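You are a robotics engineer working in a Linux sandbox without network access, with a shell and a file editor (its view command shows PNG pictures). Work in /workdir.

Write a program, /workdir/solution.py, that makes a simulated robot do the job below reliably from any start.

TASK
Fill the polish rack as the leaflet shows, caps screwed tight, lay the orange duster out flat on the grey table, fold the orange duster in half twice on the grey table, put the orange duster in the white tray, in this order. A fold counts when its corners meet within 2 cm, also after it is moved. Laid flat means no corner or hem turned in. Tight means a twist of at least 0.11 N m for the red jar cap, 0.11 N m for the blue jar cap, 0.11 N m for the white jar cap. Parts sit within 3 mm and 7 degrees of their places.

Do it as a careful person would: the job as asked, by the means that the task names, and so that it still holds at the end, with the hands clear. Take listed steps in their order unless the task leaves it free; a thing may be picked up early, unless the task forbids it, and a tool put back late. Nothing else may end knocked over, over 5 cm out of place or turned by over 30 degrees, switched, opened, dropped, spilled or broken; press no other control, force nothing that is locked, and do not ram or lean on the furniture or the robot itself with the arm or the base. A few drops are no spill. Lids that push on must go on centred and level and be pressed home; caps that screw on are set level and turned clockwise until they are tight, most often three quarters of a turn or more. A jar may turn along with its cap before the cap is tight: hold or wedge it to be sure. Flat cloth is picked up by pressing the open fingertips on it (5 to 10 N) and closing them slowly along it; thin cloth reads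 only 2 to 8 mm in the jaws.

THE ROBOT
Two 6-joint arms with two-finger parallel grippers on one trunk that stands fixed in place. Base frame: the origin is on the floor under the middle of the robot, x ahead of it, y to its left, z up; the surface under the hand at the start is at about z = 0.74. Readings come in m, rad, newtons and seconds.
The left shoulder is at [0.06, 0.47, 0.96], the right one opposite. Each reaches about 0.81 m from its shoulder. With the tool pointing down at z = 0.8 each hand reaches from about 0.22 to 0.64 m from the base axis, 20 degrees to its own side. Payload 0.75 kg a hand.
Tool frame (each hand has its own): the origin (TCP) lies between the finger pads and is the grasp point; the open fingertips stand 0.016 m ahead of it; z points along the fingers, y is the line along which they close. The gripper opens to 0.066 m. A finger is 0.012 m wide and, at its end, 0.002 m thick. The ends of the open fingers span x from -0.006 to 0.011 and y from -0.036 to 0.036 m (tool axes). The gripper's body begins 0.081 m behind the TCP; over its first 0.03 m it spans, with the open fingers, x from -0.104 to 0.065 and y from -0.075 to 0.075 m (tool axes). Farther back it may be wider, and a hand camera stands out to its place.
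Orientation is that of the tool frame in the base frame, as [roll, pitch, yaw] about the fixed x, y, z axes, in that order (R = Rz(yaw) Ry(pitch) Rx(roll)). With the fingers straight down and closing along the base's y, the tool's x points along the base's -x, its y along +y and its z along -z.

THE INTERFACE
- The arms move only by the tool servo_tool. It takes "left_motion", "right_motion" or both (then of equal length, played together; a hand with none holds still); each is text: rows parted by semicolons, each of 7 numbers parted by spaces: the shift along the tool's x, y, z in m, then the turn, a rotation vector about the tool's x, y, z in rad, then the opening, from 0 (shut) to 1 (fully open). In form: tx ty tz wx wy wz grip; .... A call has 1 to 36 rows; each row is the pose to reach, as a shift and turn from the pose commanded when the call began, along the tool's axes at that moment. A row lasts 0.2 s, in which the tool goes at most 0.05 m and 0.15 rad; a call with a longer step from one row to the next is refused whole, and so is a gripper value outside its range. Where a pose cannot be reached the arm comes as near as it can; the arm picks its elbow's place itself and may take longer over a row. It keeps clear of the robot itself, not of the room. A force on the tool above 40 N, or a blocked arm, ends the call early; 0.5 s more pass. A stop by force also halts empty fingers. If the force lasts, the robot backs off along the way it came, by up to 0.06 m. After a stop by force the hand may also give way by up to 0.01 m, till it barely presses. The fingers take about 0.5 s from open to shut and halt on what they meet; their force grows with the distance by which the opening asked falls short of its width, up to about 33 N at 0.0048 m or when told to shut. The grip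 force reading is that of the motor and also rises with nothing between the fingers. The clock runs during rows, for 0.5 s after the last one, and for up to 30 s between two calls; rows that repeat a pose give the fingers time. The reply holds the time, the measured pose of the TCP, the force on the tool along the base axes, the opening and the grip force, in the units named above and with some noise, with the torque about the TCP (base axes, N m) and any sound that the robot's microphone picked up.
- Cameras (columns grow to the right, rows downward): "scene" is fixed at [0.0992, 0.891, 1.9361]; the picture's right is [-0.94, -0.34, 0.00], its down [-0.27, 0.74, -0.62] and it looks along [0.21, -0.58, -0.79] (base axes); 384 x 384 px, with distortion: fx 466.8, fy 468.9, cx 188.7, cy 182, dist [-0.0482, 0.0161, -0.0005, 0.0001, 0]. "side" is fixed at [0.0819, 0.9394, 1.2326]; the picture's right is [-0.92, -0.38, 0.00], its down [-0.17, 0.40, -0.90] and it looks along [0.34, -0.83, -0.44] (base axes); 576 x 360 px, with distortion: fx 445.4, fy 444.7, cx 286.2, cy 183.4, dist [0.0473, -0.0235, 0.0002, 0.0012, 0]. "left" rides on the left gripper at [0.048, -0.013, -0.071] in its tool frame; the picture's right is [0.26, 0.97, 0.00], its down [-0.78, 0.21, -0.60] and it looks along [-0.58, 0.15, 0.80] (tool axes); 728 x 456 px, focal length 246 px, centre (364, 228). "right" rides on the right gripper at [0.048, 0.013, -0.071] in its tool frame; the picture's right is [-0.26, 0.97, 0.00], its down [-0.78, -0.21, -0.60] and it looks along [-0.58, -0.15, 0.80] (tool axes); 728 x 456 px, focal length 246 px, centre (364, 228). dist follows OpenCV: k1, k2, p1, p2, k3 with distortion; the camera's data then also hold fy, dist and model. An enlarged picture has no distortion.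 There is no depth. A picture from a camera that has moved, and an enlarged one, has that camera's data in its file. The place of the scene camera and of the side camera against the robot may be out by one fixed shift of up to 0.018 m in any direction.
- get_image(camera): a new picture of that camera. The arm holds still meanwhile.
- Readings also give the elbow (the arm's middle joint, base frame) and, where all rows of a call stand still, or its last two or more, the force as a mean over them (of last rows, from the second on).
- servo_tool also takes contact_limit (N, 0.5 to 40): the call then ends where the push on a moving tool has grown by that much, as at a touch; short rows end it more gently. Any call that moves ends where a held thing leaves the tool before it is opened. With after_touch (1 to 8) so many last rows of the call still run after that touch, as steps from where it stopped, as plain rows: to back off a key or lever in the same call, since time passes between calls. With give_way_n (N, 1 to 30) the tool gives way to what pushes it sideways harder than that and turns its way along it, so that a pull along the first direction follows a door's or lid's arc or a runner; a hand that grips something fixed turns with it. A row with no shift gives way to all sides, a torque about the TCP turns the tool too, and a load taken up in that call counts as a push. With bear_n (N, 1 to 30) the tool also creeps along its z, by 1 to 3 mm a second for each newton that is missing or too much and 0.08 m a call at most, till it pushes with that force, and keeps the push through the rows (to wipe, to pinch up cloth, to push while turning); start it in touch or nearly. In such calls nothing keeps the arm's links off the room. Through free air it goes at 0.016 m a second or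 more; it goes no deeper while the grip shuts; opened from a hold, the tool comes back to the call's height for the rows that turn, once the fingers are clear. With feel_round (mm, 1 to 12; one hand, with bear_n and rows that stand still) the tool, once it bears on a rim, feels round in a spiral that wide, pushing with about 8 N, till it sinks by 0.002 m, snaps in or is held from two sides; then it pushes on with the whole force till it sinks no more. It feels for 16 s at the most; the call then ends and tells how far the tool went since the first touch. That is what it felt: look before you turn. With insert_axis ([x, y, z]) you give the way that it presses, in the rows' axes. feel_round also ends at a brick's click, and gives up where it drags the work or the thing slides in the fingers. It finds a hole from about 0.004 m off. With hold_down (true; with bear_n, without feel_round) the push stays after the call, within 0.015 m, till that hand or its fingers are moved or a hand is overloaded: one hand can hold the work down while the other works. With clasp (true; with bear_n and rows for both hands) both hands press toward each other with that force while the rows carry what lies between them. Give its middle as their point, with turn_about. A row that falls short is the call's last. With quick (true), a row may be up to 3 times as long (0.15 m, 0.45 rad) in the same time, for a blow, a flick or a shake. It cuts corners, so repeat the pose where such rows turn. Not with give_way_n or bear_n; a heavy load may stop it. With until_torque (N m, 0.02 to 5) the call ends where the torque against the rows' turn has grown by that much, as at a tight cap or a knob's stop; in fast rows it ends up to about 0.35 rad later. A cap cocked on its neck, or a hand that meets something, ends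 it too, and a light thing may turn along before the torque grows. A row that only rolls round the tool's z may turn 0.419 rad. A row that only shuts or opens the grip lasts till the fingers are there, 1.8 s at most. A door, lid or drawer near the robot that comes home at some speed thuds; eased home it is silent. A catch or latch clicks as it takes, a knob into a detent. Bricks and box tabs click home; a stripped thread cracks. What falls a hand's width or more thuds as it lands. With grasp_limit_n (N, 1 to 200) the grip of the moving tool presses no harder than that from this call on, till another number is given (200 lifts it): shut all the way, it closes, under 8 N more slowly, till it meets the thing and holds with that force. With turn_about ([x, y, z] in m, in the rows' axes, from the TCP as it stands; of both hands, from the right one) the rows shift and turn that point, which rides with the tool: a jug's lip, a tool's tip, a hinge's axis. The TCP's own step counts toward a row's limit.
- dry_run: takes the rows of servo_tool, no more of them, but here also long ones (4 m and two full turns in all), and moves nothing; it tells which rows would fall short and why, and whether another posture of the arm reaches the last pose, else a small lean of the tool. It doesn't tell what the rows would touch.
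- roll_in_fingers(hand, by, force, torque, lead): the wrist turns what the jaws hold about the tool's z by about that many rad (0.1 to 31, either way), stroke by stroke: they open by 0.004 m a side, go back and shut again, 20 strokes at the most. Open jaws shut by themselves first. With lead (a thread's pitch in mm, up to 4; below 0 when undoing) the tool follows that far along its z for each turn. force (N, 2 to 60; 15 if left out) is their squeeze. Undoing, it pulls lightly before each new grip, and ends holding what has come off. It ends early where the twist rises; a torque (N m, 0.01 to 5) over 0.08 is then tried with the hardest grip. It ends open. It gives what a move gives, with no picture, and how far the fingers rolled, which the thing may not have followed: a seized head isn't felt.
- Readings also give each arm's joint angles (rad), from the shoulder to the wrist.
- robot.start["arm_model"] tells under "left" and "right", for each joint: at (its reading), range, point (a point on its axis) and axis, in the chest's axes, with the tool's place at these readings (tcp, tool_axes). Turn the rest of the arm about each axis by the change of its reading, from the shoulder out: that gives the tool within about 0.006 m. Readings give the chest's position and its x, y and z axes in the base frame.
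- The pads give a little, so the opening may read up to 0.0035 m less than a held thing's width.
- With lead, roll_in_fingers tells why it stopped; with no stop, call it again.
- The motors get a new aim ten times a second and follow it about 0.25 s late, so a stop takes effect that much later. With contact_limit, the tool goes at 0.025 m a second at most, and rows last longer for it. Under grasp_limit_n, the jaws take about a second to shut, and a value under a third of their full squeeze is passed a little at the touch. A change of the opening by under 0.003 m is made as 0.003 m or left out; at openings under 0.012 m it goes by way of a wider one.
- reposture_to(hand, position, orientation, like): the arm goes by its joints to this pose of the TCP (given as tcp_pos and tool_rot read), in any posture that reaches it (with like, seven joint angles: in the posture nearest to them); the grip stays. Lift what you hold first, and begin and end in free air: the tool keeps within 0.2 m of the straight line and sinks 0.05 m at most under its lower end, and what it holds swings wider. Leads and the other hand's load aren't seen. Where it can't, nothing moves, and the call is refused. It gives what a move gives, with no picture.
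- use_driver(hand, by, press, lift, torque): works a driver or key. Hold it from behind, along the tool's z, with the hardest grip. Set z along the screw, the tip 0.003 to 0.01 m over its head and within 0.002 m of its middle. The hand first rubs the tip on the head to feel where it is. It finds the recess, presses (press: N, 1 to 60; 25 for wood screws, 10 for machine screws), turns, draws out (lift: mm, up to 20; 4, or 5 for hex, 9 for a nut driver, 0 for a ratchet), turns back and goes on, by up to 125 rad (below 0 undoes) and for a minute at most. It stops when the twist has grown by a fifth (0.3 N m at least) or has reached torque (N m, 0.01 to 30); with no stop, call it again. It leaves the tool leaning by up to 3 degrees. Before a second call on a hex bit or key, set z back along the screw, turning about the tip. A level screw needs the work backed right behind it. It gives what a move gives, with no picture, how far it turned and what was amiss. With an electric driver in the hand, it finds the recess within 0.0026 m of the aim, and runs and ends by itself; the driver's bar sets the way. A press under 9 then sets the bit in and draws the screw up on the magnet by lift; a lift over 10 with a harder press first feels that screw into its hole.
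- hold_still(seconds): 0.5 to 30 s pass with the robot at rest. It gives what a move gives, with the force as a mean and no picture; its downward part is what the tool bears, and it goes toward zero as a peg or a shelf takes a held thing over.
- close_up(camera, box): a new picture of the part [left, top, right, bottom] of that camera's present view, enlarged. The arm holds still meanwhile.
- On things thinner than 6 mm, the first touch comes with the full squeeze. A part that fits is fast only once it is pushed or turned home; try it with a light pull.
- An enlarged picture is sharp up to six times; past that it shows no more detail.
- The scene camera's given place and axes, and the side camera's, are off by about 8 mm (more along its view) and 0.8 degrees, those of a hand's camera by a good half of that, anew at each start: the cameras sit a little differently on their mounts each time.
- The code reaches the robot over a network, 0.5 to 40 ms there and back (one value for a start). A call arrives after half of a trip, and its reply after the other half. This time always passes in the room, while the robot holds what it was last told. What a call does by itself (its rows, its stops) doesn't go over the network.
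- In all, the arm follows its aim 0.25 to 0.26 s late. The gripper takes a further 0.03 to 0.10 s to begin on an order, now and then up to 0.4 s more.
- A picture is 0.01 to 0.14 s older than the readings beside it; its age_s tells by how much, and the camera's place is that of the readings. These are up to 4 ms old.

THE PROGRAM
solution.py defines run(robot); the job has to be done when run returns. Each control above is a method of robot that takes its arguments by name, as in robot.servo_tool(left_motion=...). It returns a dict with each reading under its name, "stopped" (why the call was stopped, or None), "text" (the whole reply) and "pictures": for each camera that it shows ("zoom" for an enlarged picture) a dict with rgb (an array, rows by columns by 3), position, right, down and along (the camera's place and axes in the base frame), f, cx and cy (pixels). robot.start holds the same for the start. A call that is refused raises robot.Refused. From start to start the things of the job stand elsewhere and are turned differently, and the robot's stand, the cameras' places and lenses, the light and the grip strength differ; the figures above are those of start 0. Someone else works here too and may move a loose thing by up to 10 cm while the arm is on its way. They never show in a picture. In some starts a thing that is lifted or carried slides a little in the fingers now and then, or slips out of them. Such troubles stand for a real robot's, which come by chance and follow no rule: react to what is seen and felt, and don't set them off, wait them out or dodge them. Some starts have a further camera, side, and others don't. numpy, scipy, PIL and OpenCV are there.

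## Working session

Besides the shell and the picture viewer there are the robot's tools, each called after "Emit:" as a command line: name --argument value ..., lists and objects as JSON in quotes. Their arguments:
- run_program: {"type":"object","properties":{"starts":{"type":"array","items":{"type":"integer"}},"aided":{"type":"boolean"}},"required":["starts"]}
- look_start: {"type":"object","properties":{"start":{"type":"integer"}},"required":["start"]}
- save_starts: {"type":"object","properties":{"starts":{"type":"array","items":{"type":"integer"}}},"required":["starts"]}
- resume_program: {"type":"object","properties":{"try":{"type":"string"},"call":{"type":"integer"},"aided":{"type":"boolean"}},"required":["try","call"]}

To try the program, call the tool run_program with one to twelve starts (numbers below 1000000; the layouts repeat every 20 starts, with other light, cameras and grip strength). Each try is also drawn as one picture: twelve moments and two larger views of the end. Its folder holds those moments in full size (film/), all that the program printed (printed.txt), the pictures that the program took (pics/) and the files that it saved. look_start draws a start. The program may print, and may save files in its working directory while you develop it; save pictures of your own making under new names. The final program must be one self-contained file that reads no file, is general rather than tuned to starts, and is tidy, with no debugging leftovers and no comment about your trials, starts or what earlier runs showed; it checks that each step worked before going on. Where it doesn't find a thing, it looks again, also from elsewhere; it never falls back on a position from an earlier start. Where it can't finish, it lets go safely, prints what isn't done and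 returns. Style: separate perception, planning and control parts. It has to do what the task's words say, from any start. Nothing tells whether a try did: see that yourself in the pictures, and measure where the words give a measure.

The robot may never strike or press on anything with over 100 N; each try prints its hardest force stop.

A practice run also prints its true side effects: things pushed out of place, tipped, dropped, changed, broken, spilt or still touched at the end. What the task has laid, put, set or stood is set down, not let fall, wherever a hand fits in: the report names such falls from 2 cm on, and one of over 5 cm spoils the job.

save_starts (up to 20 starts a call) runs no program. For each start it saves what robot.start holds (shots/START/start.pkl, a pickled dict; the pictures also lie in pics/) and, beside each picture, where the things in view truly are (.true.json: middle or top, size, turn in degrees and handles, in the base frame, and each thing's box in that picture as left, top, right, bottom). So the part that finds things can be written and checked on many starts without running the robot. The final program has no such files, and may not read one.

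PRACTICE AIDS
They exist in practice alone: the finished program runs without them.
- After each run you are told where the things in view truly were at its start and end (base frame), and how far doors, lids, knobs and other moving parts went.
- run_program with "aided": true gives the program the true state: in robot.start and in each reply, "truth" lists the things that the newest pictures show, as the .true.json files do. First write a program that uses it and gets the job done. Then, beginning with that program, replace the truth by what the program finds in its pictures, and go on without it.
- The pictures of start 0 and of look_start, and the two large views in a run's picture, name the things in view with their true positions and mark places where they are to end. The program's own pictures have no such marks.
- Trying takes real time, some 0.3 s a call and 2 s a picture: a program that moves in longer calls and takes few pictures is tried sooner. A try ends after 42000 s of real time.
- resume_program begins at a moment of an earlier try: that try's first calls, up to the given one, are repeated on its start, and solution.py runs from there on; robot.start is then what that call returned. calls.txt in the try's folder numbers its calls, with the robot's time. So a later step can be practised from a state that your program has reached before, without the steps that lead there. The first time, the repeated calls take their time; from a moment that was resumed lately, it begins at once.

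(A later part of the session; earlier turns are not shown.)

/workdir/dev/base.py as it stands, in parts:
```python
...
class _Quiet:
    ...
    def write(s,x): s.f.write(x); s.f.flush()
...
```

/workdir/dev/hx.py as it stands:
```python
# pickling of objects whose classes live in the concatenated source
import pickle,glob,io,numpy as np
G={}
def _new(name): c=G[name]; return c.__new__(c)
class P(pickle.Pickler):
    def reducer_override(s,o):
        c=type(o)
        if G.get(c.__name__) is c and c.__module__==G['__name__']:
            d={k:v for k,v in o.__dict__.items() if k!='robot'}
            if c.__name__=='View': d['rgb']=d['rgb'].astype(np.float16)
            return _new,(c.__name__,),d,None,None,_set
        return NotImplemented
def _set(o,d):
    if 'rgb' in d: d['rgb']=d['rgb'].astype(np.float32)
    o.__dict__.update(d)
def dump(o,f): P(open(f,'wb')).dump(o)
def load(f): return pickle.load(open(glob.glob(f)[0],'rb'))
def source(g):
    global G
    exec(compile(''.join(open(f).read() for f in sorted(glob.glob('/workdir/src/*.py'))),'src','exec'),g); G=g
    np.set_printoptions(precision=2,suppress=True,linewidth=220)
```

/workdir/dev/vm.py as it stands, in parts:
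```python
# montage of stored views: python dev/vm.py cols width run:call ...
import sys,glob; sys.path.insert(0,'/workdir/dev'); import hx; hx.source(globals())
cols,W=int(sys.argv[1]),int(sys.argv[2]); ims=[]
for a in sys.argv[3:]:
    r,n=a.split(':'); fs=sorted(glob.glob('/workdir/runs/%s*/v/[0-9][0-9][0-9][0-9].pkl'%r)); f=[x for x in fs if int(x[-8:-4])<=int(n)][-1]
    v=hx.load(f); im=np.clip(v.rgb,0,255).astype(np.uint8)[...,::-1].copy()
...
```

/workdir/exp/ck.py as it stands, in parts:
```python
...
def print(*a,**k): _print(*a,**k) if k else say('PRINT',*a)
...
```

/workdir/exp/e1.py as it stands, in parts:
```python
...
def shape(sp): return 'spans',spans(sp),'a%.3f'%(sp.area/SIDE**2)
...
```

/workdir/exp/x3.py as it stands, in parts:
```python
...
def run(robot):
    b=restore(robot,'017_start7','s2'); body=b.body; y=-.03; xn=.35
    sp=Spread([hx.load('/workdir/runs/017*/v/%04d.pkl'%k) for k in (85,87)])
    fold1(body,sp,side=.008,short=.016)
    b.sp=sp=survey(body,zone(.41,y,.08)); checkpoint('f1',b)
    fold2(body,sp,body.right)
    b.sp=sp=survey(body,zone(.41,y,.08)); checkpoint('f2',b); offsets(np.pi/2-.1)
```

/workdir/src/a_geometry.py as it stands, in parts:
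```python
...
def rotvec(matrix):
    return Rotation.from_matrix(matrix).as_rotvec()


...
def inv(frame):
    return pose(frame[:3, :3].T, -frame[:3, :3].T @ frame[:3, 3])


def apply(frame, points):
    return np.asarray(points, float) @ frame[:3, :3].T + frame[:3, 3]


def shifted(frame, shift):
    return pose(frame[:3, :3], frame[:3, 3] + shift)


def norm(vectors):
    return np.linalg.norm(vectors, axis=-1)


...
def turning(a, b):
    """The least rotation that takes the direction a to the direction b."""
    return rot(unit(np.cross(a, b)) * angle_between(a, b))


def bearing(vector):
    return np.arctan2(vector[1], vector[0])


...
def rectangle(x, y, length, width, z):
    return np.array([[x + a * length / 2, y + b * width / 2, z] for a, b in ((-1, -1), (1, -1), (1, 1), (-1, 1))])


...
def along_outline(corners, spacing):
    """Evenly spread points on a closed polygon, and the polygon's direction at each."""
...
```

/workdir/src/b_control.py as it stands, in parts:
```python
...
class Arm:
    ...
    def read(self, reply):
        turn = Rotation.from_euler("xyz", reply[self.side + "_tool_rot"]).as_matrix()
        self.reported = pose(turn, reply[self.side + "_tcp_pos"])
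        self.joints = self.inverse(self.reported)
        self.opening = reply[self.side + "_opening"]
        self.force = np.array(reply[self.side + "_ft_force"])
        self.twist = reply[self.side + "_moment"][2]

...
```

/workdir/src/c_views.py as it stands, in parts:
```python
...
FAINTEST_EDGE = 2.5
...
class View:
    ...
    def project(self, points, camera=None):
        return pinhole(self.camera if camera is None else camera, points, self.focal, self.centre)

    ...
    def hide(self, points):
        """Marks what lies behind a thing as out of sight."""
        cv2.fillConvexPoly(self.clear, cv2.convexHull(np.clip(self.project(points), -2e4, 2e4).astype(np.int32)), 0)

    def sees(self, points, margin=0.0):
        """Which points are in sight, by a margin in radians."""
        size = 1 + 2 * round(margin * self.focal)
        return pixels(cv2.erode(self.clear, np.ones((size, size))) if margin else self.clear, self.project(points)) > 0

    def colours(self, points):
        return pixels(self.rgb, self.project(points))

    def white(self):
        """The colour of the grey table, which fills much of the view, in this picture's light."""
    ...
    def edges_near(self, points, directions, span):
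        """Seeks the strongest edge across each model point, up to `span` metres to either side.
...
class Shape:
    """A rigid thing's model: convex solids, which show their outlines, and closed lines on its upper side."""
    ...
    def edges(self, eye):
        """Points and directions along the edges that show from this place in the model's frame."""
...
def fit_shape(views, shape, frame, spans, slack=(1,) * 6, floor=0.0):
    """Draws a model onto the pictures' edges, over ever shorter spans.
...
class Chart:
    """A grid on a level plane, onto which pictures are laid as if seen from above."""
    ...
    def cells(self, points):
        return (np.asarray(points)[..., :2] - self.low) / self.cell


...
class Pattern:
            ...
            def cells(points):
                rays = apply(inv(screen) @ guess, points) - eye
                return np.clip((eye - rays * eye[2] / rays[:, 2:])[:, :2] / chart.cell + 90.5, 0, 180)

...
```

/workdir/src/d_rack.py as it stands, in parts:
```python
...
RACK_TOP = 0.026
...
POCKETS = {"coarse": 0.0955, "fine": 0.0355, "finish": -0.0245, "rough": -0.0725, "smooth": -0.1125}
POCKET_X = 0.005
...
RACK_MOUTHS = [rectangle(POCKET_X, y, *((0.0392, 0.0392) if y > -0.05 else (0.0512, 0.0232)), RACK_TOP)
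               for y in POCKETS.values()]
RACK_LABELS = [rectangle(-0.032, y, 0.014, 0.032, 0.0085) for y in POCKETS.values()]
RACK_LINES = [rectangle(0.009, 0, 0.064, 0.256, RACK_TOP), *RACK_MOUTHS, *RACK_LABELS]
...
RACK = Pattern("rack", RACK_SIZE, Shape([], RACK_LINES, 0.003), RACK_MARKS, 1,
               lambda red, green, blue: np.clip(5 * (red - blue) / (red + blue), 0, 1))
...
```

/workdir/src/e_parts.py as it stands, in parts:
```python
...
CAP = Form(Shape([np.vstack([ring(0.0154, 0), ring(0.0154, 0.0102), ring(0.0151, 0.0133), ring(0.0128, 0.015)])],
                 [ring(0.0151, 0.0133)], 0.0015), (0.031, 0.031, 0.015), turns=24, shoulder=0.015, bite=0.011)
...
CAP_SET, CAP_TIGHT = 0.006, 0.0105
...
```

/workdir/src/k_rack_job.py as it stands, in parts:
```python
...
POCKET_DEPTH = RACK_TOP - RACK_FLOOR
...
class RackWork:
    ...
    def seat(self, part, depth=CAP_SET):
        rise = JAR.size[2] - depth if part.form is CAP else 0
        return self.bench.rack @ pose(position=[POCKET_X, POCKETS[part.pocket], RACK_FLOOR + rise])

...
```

View /workdir/view/m.png

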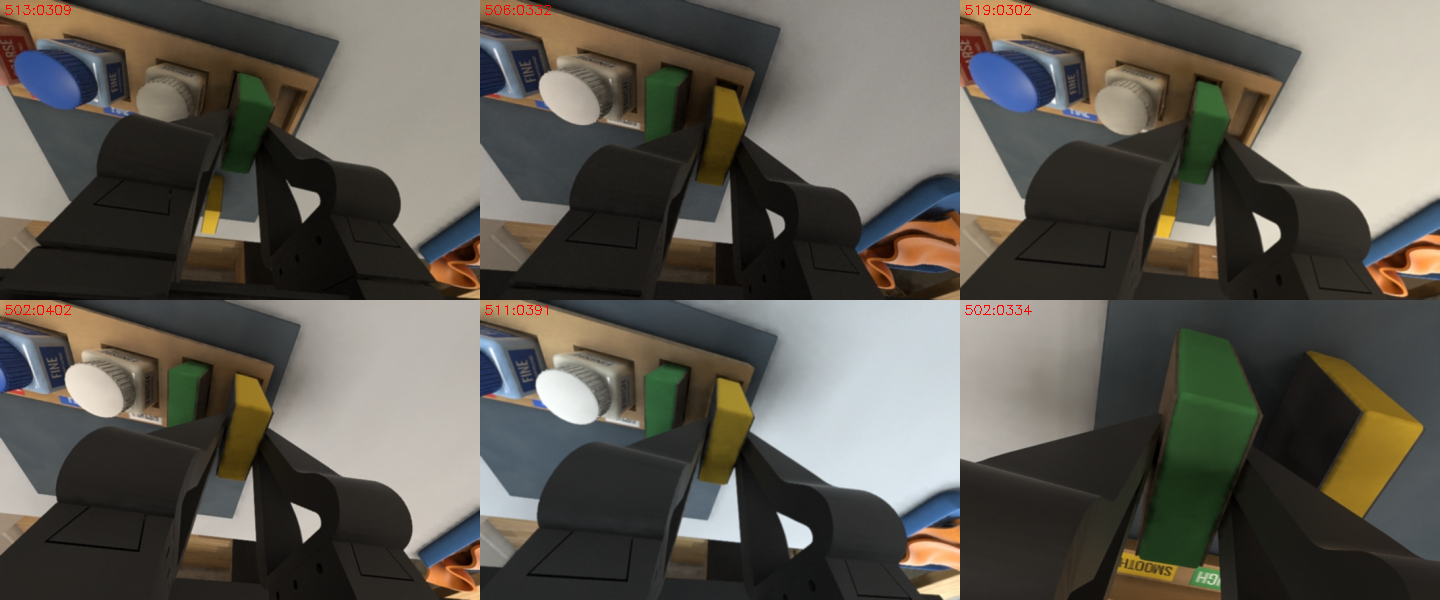

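```bash
cd /workdir && cat > dev/rf.py <<'E'
import sys,glob,re; sys.path.insert(0,'/workdir/dev'); import hx; hx.source(globals())
ims=[]
for a in sys.argv[1:]:
    r,n=a.split(':'); n=int(n); d=glob.glob('/workdir/runs/%s*'%r)[0]
    k=max(int(re.findall(r'part(\d+)',f)[0]) for f in glob.glob(d+'/ck_part*') if int(re.findall(r'part(\d+)',f)[0])<n)
    w=hx.load(d+'/ck_part%d.pkl'%k)[0]; part=w.parts[len(w.seated)]; v=hx.load(d+'/v/%04d.pkl'%n); z=hx.load(d+'/v/%04d.pkl'%(n-1))
    # held part pose from zoom view
    best=None
    for t in range(2):
      for dz in (.0,.006,.012):
        g=shifted(w.seat(part),(POCKET_DEPTH+.004+dz)*Z); f=fit_shape([z],part.form.shape,g,(.005,.003,.002,.001))
        if best is None or f.matched>best.matched: best=f
    v.hide(apply(best.frame,part.form.points))
    contents=[apply(inv(w.bench.rack)@w.seat(p,CAP_TIGHT),p.form.points) for p in w.seated]
    m=copy.copy(v); m.clear=v.clear.copy()
    for p in contents: m.hide(apply(w.bench.rack,p))
    f=fit_shape([m],RACK.shape,w.bench.rack,(.005,.003,.002,.0012),(.02,.02,.02,.01,.01,.1))
    print(a,part.name,'held',round(best.matched,2),'rack vis %.2f match %.2f'%(f.visible,f.matched),(f.frame-w.bench.rack)[:3,3]*1e3,np.degrees(rotvec(f.frame[:3,:3]@w.bench.rack[:3,:3].T)))
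    im=np.clip(v.rgb*(0.5+0.5*m.clear[...,None])*1.3,0,255).astype(np.uint8)[...,::-1].copy()
    P,Dr=RACK.shape.edges(Z); pl,nm,st=m.edges_near(apply(f.frame,P),Dr@f.frame[:3,:3].T,.0012); px=m.project(apply(f.frame,P)); seen=m.sees(apply(f.frame,P))
    for p,q,s,e in zip(px,pl,st,seen):
        if e: cv2.circle(im,tuple(int(x) for x in p),1,(0,255,0) if s>FAINTEST_EDGE and norm(p-q)<1.1 else (0,0,255),-1)
    ims.append(im[:300,:560])
while len(ims)%3: ims.append(ims[0]*0)
cv2.imwrite('/workdir/view/m.png',np.vstack([np.hstack(ims[i:i+3]) for i in range(0,len(ims),3)]))
E
python dev/rf.py 095_start513:309 095_start506:332 095_start519:302 095_start502:402 095_start511:391 095_start513:469
```

```text
095_start513:309 rough block held 0.78 rack vis 0.38 match 0.42 [ 1.8  -0.72  7.07] [0.09 0.01 0.04]
095_start506:332 smooth block held 0.9 rack vis 0.29 match 0.33 [-0.18 -0.57  1.98] [0.03 0.03 0.96]
095_start519:302 rough block held 0.83 rack vis 0.41 match 0.32 [0.9  0.02 4.27] [0.03 0.   0.76]
095_start502:402 smooth block held 0.89 rack vis 0.31 match 0.43 [ 0.06 -0.41  2.92] [0.04 0.07 0.73]
095_start511:391 smooth block held 0.88 rack vis 0.29 match 0.36 [ 0.06 -0.63  2.77] [-0.    0.06  1.06]
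095_start513:469 smooth block held 0.81 rack vis 0.30 match 0.43 [ 2.05 -0.44 -0.45] [-0.   -0.03  0.46]
```

View /workdir/view/m.png

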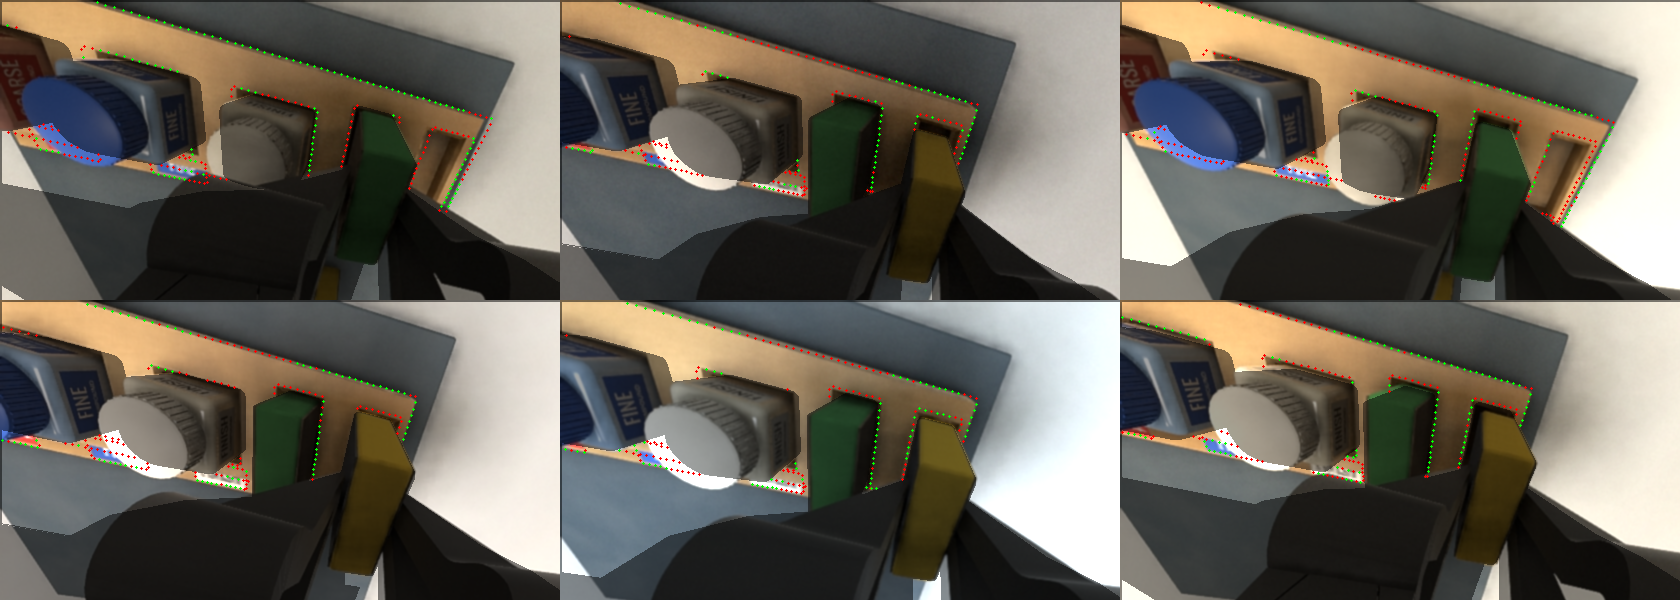

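```bash
cd /workdir && python - <<'E'
s=open('dev/hx.py').read()
s=s.replace("        c=type(o)\n","        c=type(o)\n        for k in ('JAR','CAP','BLOCK','RACK','DISH','TRAY'):\n            if o is G.get(k): return _get,(k,)\n")
s=s.replace("def _new(name)","def _get(k): return G[k]\ndef rebind(w):\n    for p,q in zip(w.parts,G['leaflet_parts']()): p.form=q.form\n    return w\ndef _new(name)")
open('dev/hx.py','w').write(s)
s=open('dev/rf.py').read().replace("w=hx.load(d+'/ck_part%d.pkl'%k)[0]","w=hx.rebind(hx.load(d+'/ck_part%d.pkl'%k)[0])"); open('dev/rf.py','w').write(s)
E
python dev/rf.py 095_start513:309 095_start506:332 095_start519:302 095_start502:402 095_start511:391 095_start513:469; cat exp/rk.py exp/r1.py
```

```text
095_start513:309 rough block held 0.78 rack vis 0.33 match 0.41 [ 0.67 -0.05  0.76] [0.05 0.04 0.56]
095_start506:332 smooth block held 0.9 rack vis 0.26 match 0.38 [-0.14 -0.59  1.83] [0.05 0.03 0.99]
095_start519:302 rough block held 0.83 rack vis 0.36 match 0.34 [ 1.05 -0.34  3.02] [-0.18 -0.07  0.72]
095_start502:402 smooth block held 0.89 rack vis 0.28 match 0.45 [ 0.05 -0.39  2.94] [0.05 0.06 0.72]
095_start511:391 smooth block held 0.88 rack vis 0.27 match 0.40 [ 0.22 -0.58  2.71] [0.04 0.03 0.97]
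095_start513:469 smooth block held 0.81 rack vis 0.27 match 0.46 [ 2.05 -0.43 -0.43] [ 0.01 -0.03  0.46]
def fl(F): return '%s y%.0f t%.1f'%(mm(F[:3,3]),dg(bearing(F[:3,0])),dg(angle_between(F[:3,2],Z)))
watch('choose_grip',lambda r,a,p,*k:(p.name,fl(p.frame),'w',r.width,r.opening,dg(rotvec(r.tool[:3,:3]@np.diag([-1,1,-1]))),'roll',float(dg(a.solve(p.frame@r.tool)[5]))))
watch('fit_in_hand',lambda r,v,f,e:(round(r.visible,2),round(r.matched,2),diff(inv(v.tool)@r.frame,inv(v.tool)@e)))
watch('creep',lambda r,b,a,p,t,w,g:(mm(g[-1]),mm(apply(a.tool,p)-t),a.force),Body)
watch('line_up',lambda r,b,a,p,t,w,**k:(mm(apply(a.tool,p)-t),float(dg(angle_between(a.tool[:3,2],w))),mm(a.friction)),Body)
watch('stir_down',lambda r,b,a,p,t:(mm(apply(a.tool,p)-t),a.force,'jaws',a.tool[:3,1]),Body)
_fs=fit_shape
def fit_shape(v,s,f,spans,*a):
    r=_fs(v,s,f,spans,*a); D.fs=getattr(D,'fs',[])[-4:]+[(round(float(r.visible),2),round(float(r.matched),2))]
    return r
_rr=refit_rack
def refit_rack(v,o,c):
    D.fs=[]; r=_rr(v,o,c); say('rack',D.fs,r is not None and diff(r,o)); return r
def cap_truth(p):
    t=D.truth[p.name.replace('cap','jar cap')]; j=D.truth[p.pocket+' compound jar']; r=D.truth['beech polish rack']
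    return mm(np.subtract(t['centre'],j['centre'])),'yaw',t['yaw'],'tilt',t['tilt'],'jar',j['centre'],j['yaw'],j['tilt'],'rack',r['centre'][:2],r['yaw']
watch('feel_in',lambda r,b,a:(a.force,D.reply.get('the left tool went since the first touch')),Body)
_roll=Body.roll
def roll(b,a,x,*k,**o):
    r=_roll(b,a,x,*k,**o); D.tw=getattr(D,'tw',[])+[(round(float(x),2),a.twist)+(('STOP',) if r else ())]; return r
Body.roll=roll
def twl(*a): t,D.tw=getattr(D,'tw',[]),[]; return [x for x in t if x[0]>0]
watch('screw_tight',twl,RackWork)
watch('height_over_seat',lambda r,w,p:(p.name,r and float(mm(r))),RackWork)
watch('fit_in_seat',lambda r,v,p,s:(D.fs[-3:],r is not None and diff(r,s)))
watch('best_pose',lambda r,v,f,g,*a,**k:(round(r.visible,2),round(r.matched,2),diff(r.frame,g[0])) if len(v)==1 else '')
_say=say
def say(*a):
    if a[-1]!='' if isinstance(a[-1],str) else True: _say(*a)
watch('survey',lambda r,w,p:[(q.name,q.frame is not None and fl(q.frame)) for q in w.parts if q not in w.seated],RackWork)
watch('put_in',lambda r,w,p:('SEAT',p.name,(cap_truth(p) if p.form is CAP else seat_error(p)) if D.truth else None),RackWork)
_print=print
def print(*a,**k): _print(*a,**k) if k else say('PRINT',*a)
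def start_no():
    import re; return int(re.search(r'start(\d+)',os.getcwd()).group(1))
exec(open('/workdir/exp/rk.py').read())
def main(robot):
    begin(robot); b=Bench(Body(robot)); b.prepare_left(); checkpoint('left',b); w=RackWork(b); w.fill(); checkpoint('rack',w)
    b.prepare_right(); checkpoint('ready',b)
```

View /workdir/view/m.png

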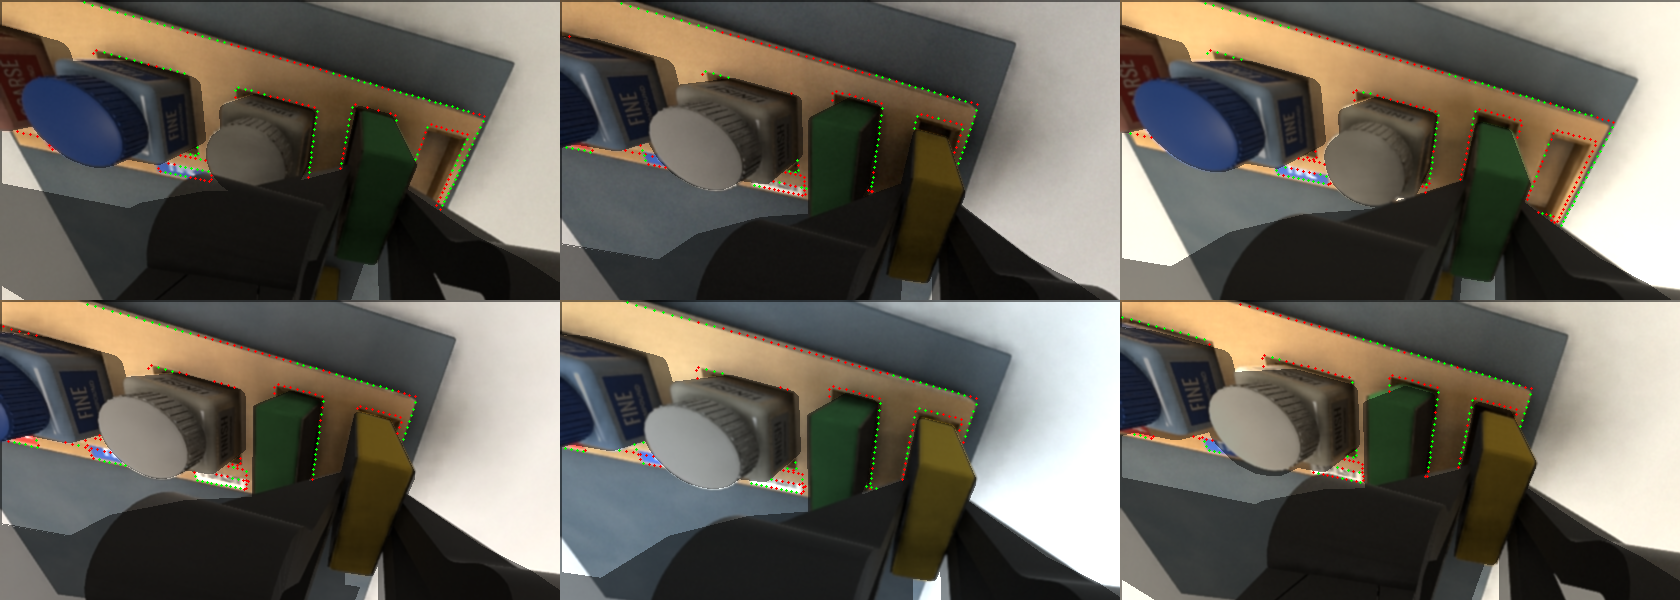

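```bash
cd /workdir && cat > dev/rg.py <<'E'
import sys,glob,re; sys.path.insert(0,'/workdir/dev'); import hx; hx.source(globals())
ims=[]
OUT=Shape([],[RACK_LINES[0]],.002)
for a in sys.argv[1:]:
    r,n=a.split(':'); n=int(n); d=glob.glob('/workdir/runs/%s*'%r)[0]
    k=max(int(re.findall(r'part(\d+)',f)[0]) for f in glob.glob(d+'/ck_part*') if int(re.findall(r'part(\d+)',f)[0])<n)
    w=hx.rebind(hx.load(d+'/ck_part%d.pkl'%k)[0]); n=max(int(f[-8:-4]) for f in glob.glob(d+'/v/????.pkl') if int(f[-8:-4])<=n); v=hx.load(d+'/v/%04d.pkl'%n)
    m=copy.copy(v); m.clear=v.clear.copy()
    for p in w.seated: m.hide(apply(w.seat(p,CAP_TIGHT),p.form.points))
    f=fit_shape([m],OUT,w.bench.rack,(.005,.003,.002,.0012),(.02,.02,.002,.01,.01,.1)); R=f.frame
    print(a,round(f.matched,2),'eye in rack',apply(inv(R),v.eye)*1e3,v.focal)
    ch=Chart((-.045,-.14),(.05,.0),RACK_TOP,.00025); im=np.clip(v.colours(apply(R,ch.points))/v.white()*190,0,255).astype(np.uint8)
    for L in RACK_LINES[:6]:
        for c in ch.cells(along_outline(L,.002)[0]): cv2.circle(im,tuple(int(x) for x in c),1,(0,255,0),-1)
    ims.append(im.transpose(1,0,2)[::-1,::-1,::-1])
cv2.imwrite('/workdir/view/m.png',np.vstack([np.hstack(ims[i:i+3]) for i in range(0,len(ims),3)]))
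E
ls runs/095_start519/v | tr '\n' ' ' | cut -c1-900; python dev/rg.py 095_start519:302 095_start513:309 095_start506:332 095_start519:125 095_start513:125 095_start506:120
```

```text
0003.pkl 0004.pkl 0006.pkl 0008.pkl 0010.pkl 0012.pkl 0014.pkl 0016.pkl 0019.pkl 0021.pkl 0023.pkl 0025.pkl 0034.pkl 0036.pkl 0038.pkl 0040.pkl 0049.pkl 0053.pkl 0054.pkl 0062.pkl 0067.pkl 0068.pkl 0071.pkl 0079.pkl 0083.pkl 0084.pkl 0090.pkl 0095.pkl 0096.pkl 0098.pkl 0108.pkl 0112.pkl 0113.pkl 0120.pkl 0125.pkl 0126.pkl 0128.pkl 0140.pkl 0144.pkl 0145.pkl 0149.pkl 0179.pkl 0180.pkl 0182.pkl 0190.pkl 0194.pkl 0195.pkl 0201.pkl 0232.pkl 0233.pkl 0235.pkl 0244.pkl 0248.pkl 0249.pkl 0253.pkl 0284.pkl 0285.pkl 0287.pkl 0296.pkl 0301.pkl 0302.pkl 0312.pkl 0313.pkl 0315.pkl 0316.pkl 0318.pkl 0319.pkl 0321.pkl 0323.pkl 0325.pkl 0327.pkl 0336.pkl 0341.pkl 0342.pkl 0348.pkl 0353.pkl 0356.pkl 0357.pkl 0359.pkl 0368.pkl 0377.pkl 0378.pkl 0380.pkl 0381.pkl 0383.pkl 0384.pkl 0386.pkl 0388.pkl 0390.pkl 0392.pkl 0401.pkl 0405.pkl 0406.pkl 0416.pkl 0421.pkl 0422.pkl 0425.pkl 0427.pkl 0429.pkl 0431.pkl 
095_start519:302 0.54 eye in rack [ 50.81 -58.19 157.18] 246.2
095_start513:309 0.68 eye in rack [ 48.17 -56.94 161.85] 246.2
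095_start506:332 0.4 eye in rack [ 52.04 -97.25 156.61] 246.2
095_start519:125 0.91 eye in rack [ -6.3   22.88 174.04] 246.2
095_start513:125 0.98 eye in rack [ -6.43  23.64 130.72] 600.3
095_start506:120 0.96 eye in rack [ -8.76  33.57 148.95] 246.2
```

View /workdir/view/m.png

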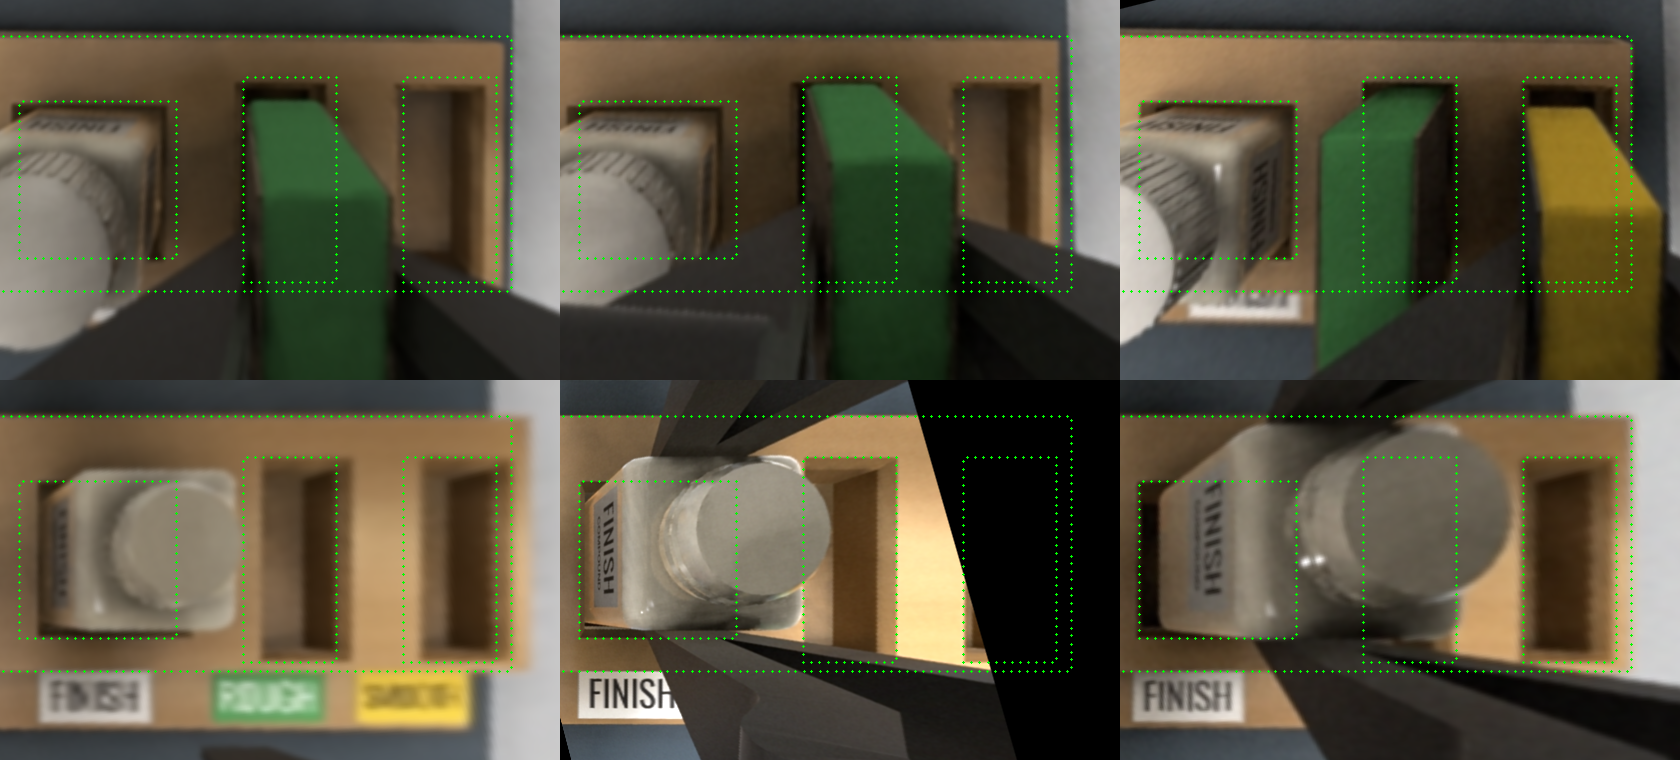

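```bash
cd /workdir && head -5 runs/095_start519/calls.txt | cut -c1-150; cat src/a_geometry.py | sed -n 1,126p
```

```text
1 3.4 s servo_tool
2 5.1 s servo_tool
3 5.1 s get_image
4 6.8 s close_up
5 10.7 s servo_tool
"""Fill the polish rack, then spread, fold and put away the duster.

The file has five parts: geometry, control, perception, planning and the job itself.
Lengths are in metres and angles in radians. Poses are 4 x 4 matrices in the base frame.
"""
import contextlib
import copy
import itertools
from dataclasses import dataclass

import cv2
import numpy as np
from scipy.optimize import least_squares
from scipy.spatial.transform import Rotation

# ======================================================================================
# Geometry
# ======================================================================================

X, Y, Z = np.eye(3)
TABLE = 0.74
MAT = TABLE + 0.006
FINGERTIP = 0.016
FULL_OPENING = 0.066


class Setback(Exception):
    """A step did not work out."""


def rot(vector):
    return cv2.Rodrigues(np.asarray(vector, float))[0]


def rotvec(matrix):
    return Rotation.from_matrix(matrix).as_rotvec()


def pose(rotation=np.eye(3), position=(0, 0, 0)):
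    frame = np.eye(4)
    frame[:3, :3], frame[:3, 3] = rotation, position
    return frame


def nudge(twist):
    """The pose given by three shifts and a rotation vector."""
    return pose(rot(twist[3:6]), twist[:3])


def inv(frame):
    return pose(frame[:3, :3].T, -frame[:3, :3].T @ frame[:3, 3])


def apply(frame, points):
    return np.asarray(points, float) @ frame[:3, :3].T + frame[:3, 3]


def shifted(frame, shift):
    return pose(frame[:3, :3], frame[:3, 3] + shift)


def norm(vectors):
    return np.linalg.norm(vectors, axis=-1)


def unit(vectors):
    return vectors / np.maximum(norm(vectors), 1e-12)[..., None]


def wrap(angle, period=2 * np.pi):
    return (angle + period / 2) % period - period / 2


def angle_between(a, b):
    return np.arccos(np.clip(unit(a) @ unit(b), -1, 1))


def turning(a, b):
    """The least rotation that takes the direction a to the direction b."""
    return rot(unit(np.cross(a, b)) * angle_between(a, b))


def bearing(vector):
    return np.arctan2(vector[1], vector[0])


def heading(angle):
    return np.array([np.cos(angle), np.sin(angle), 0.0])


def at_height(point, z):
    return np.array([point[0], point[1], z])


def downward(yaw=0.0, lean=0.0, toward=None):
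    """Fingers down and turned by yaw, then leaned so that they point to the bearing `toward`."""
    toward = yaw if toward is None else toward
    return rot(lean * heading(toward - np.pi / 2)) @ rot(yaw * Z) @ np.diag([-1.0, 1.0, -1.0])


def rectangle(x, y, length, width, z):
    return np.array([[x + a * length / 2, y + b * width / 2, z] for a, b in ((-1, -1), (1, -1), (1, 1), (-1, 1))])


def ring(radius, z):
    return np.array([radius * heading(angle) + z * Z for angle in np.linspace(0, 2 * np.pi, 40, endpoint=False)])


def rounded_box(length, width, height, radius):
    """Points on a box with rounded edges that stands on the origin."""
    octant = unit(np.array(list(itertools.product(range(3), repeat=3))[1:], float))
    corner = np.array([length, width, height]) / 2 - radius + radius * octant
    return np.vstack([corner * signs for signs in itertools.product((-1, 1), repeat=3)]) + height / 2 * Z


def along_outline(corners, spacing):
    """Evenly spread points on a closed polygon, and the polygon's direction at each."""
    sides = np.roll(corners, -1, axis=0) - corners
    ends = np.cumsum(norm(sides))
    count = max(4, round(ends[-1] / spacing))
    way = (np.arange(count) + 0.5) * ends[-1] / count
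    side = np.searchsorted(ends, way)
    directions = unit(sides[side])
    return corners[side] + sides[side] - directions * (ends[side] - way)[:, None], directions
```

```bash
cd /workdir && cat > dev/rv.py <<'E'
# rack registration variants on all carry views of a run
import sys,glob,re,os; sys.path.insert(0,'/workdir/dev'); import hx; hx.source(globals())
from multiprocessing import Pool
def box(x,l,h): return np.vstack([rectangle(x,0,l,.256,z) for z in (0,h)])
class S2(Shape):
    drop=False
    def edges(s,eye):
        turn=turning(Z,-eye)
        def flat(p): r=(p-eye)@turn; return (r[:,:2]/r[:,2:]).astype(np.float32)
        hulls=[q[cv2.convexHull(flat(q),returnPoints=False).ravel()] for q in s.solids]; found=[]
        for o,cov in [(h,hulls[:k]+hulls[k+1:]) for k,h in enumerate(hulls)]+[(l,[h for h in hulls if h[:,2].max()>l[0,2]+.005]) for l in s.lines]:
            p,d=along_outline(o,s.spacing)
            for other in map(flat,cov):
                fr=[cv2.pointPolygonTest(other,q,False)<0 for q in flat(p).tolist()]; p,d=p[fr],d[fr]
            if s.drop: k=p[:,2]>.002; p,d=p[k],d[k]
            found.append((p,d))
        return [np.vstack(x) for x in zip(*found)]
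V1=S2([box(.009,.064,.026),box(-.032,.018,.008)],[*RACK_MOUTHS,*RACK_LABELS],.003)
V2=copy.copy(V1); V2.drop=True
V3=S2([box(.009,.064,.026)],[*RACK_MOUTHS,*RACK_LABELS],.003); V4=copy.copy(V3); V4.drop=True
MO=Shape([],RACK_MOUTHS,.002)
def one(a):
    d,n=a
    k=max([int(re.findall(r'part(\d+)',f)[0]) for f in glob.glob(d+'/ck_part*') if int(re.findall(r'part(\d+)',f)[0])<n],default=0)
    if not k: return
    w=hx.rebind(hx.load(d+'/ck_part%d.pkl'%k)[0]); part=w.parts[len(w.seated)]; v=hx.load(d+'/v/%04d.pkl'%n); z=hx.load(d+'/v/%04d.pkl'%(n-1))
    if abs(v.opening-part.form.size[1])>.004 or v.focal>250: return
    dep=CAP_SET if part.form is CAP else POCKET_DEPTH
    best=max((fit_shape([z],part.form.shape,shifted(w.seat(part),(dep+dz)*Z),(.005,.003,.002,.001)) for dz in (.005,.01,.015)),key=lambda f:f.matched)
    if best.matched<.6: return
    v.hide(apply(best.frame,part.form.points))
    for p in w.seated: v.hide(apply(w.seat(p,CAP_TIGHT),p.form.points))
    out=[]
    for S in (RACK.shape,V1,V2,V3,V4):
        f=fit_shape([v],S,w.bench.rack,(.005,.003,.002,.0012),(.02,.02,.02,.01,.01,.1))
        m=fit_shape([v],MO,f.frame,(.0012,),(1e-6,)*6); e=inv(w.bench.rack)@f.frame
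        out.append([f.visible,f.matched,m.matched,*apply(e,[POCKET_X,POCKETS[part.pocket],RACK_TOP])*1e3-np.array([POCKET_X,POCKETS[part.pocket],RACK_TOP])*1e3,np.degrees(bearing(e[:,0]))])
    return d[-3:],n,len(w.seated),apply(inv(w.bench.rack),v.eye)[0],np.array(out)
J=[(d,int(f[-8:-4])) for d in sorted(glob.glob('/workdir/runs/095*')) for f in sorted(glob.glob(d+'/v/????.pkl')) if os.path.exists(d+'/v/%04d.pkl'%(int(f[-8:-4])-1)) and int(f[-8:-4])<610]
R=[r for r in Pool(os.cpu_count()).map(one,J) if r]
import pickle; pickle.dump(R,open('/tmp/rv.pkl','wb'))
for name,sel in (('jars',lambda r:r[2]<3),('caps',lambda r:3<=r[2]<6),('blocks near',lambda r:r[2]>5 and r[3]<.041),('blocks far',lambda r:r[2]>5 and r[3]>=.041)):
    A=np.array([r[4] for r in R if sel(r)]); print(name,len(A))
    if len(A):
        for k in range(5): print('  V%d vis min %.2f match min/p10/med %.2f %.2f %.2f mouth p10/med %.2f %.2f'%(k,A[:,k,0].min(),A[:,k,1].min(),np.percentile(A[:,k,1],10),np.median(A[:,k,1]),np.percentile(A[:,k,2],10),np.median(A[:,k,2])),'med',np.median(A[:,k,3:],0),'sd',np.std(A[:,k,3:],0))
E
nproc; time OMP_NUM_THREADS=1 python dev/rv.py
```

```text
2
jars 36
  V0 vis min 0.25 match min/p10/med 0.65 0.72 0.82 mouth p10/med 0.75 0.85 med [-0.09 -0.13 -0.    0.01] sd [0.19 0.59 0.53 0.05]
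  V1 vis min 0.26 match min/p10/med 0.71 0.74 0.83 mouth p10/med 0.76 0.80 med [-0.16 -0.21  0.09  0.02] sd [0.2  0.42 0.32 0.06]
  V2 vis min 0.26 match min/p10/med 0.65 0.77 0.83 mouth p10/med 0.75 0.85 med [-0.16 -0.07  0.15  0.02] sd [0.19 0.42 0.42 0.06]
  V3 vis min 0.25 match min/p10/med 0.65 0.74 0.83 mouth p10/med 0.73 0.85 med [-0.07 -0.24 -0.08  0.01] sd [0.19 0.43 0.36 0.06]
  V4 vis min 0.25 match min/p10/med 0.66 0.74 0.83 mouth p10/med 0.77 0.87 med [-0.07 -0.17 -0.03  0.01] sd [0.19 0.41 0.4  0.05]
caps 36
  V0 vis min 0.34 match min/p10/med 0.73 0.75 0.79 mouth p10/med 0.72 0.83 med [-0.05 -0.   -0.23  0.  ] sd [0.23 0.28 0.59 0.05]
  V1 vis min 0.31 match min/p10/med 0.68 0.74 0.79 mouth p10/med 0.74 0.82 med [ 0.02  0.01 -0.27  0.01] sd [0.27 0.31 0.73 0.06]
  V2 vis min 0.31 match min/p10/med 0.69 0.74 0.80 mouth p10/med 0.73 0.82 med [ 0.01  0.01 -0.28  0.01] sd [0.27 0.31 0.68 0.06]
  V3 vis min 0.34 match min/p10/med 0.55 0.58 0.63 mouth p10/med 0.73 0.82 med [ 0.04 -0.03 -0.38  0.  ] sd [0.27 0.29 0.61 0.06]
  V4 vis min 0.30 match min/p10/med 0.63 0.72 0.78 mouth p10/med 0.73 0.83 med [ 0.04 -0.02 -0.35  0.  ] sd [0.26 0.29 0.62 0.06]
blocks near 13
  V0 vis min 0.21 match min/p10/med 0.36 0.50 0.76 mouth p10/med 0.68 0.78 med [-0.06  0.07  0.35  0.01] sd [0.59 0.32 0.63 0.12]
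  V1 vis min 0.25 match min/p10/med 0.53 0.65 0.73 mouth p10/med 0.48 0.74 med [ 0.   -0.06  0.31  0.02] sd [0.58 0.42 0.71 0.05]
  V2 vis min 0.25 match min/p10/med 0.53 0.64 0.73 mouth p10/med 0.41 0.68 med [-0.02 -0.12  0.31  0.02] sd [0.78 0.42 0.94 0.05]
  V3 vis min 0.23 match min/p10/med 0.31 0.36 0.59 mouth p10/med 0.04 0.76 med [-0.1  -0.06  0.67  0.  ] sd [0.57 0.37 0.79 0.06]
  V4 vis min 0.23 match min/p10/med 0.39 0.53 0.71 mouth p10/med 0.13 0.73 med [-0.06 -0.08  0.42  0.01] sd [0.63 0.38 0.97 0.05]
blocks far 22
  V0 vis min 0.21 match min/p10/med 0.34 0.38 0.46 mouth p10/med 0.27 0.44 med [ 1.54 -0.3   2.22  0.51] sd [0.74 0.2  1.45 0.38]
  V1 vis min 0.26 match min/p10/med 0.54 0.68 0.75 mouth p10/med 0.48 0.64 med [ 0.15 -0.23  1.13  0.03] sd [0.61 0.14 1.02 0.04]
  V2 vis min 0.22 match min/p10/med 0.56 0.58 0.68 mouth p10/med 0.44 0.70 med [ 0.24 -0.21  1.4  -0.01] sd [0.59 0.2  1.04 0.04]
  V3 vis min 0.24 match min/p10/med 0.50 0.60 0.76 mouth p10/med 0.52 0.65 med [ 0.2  -0.2   1.15  0.04] sd [0.59 0.15 1.41 0.05]
  V4 vis min 0.20 match min/p10/med 0.44 0.54 0.67 mouth p10/med 0.54 0.72 med [ 0.23 -0.19  1.33 -0.02] sd [0.58 0.15 1.3  0.15]
real	0m20.711s
user	0m37.095s
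sys	0m2.102s
```

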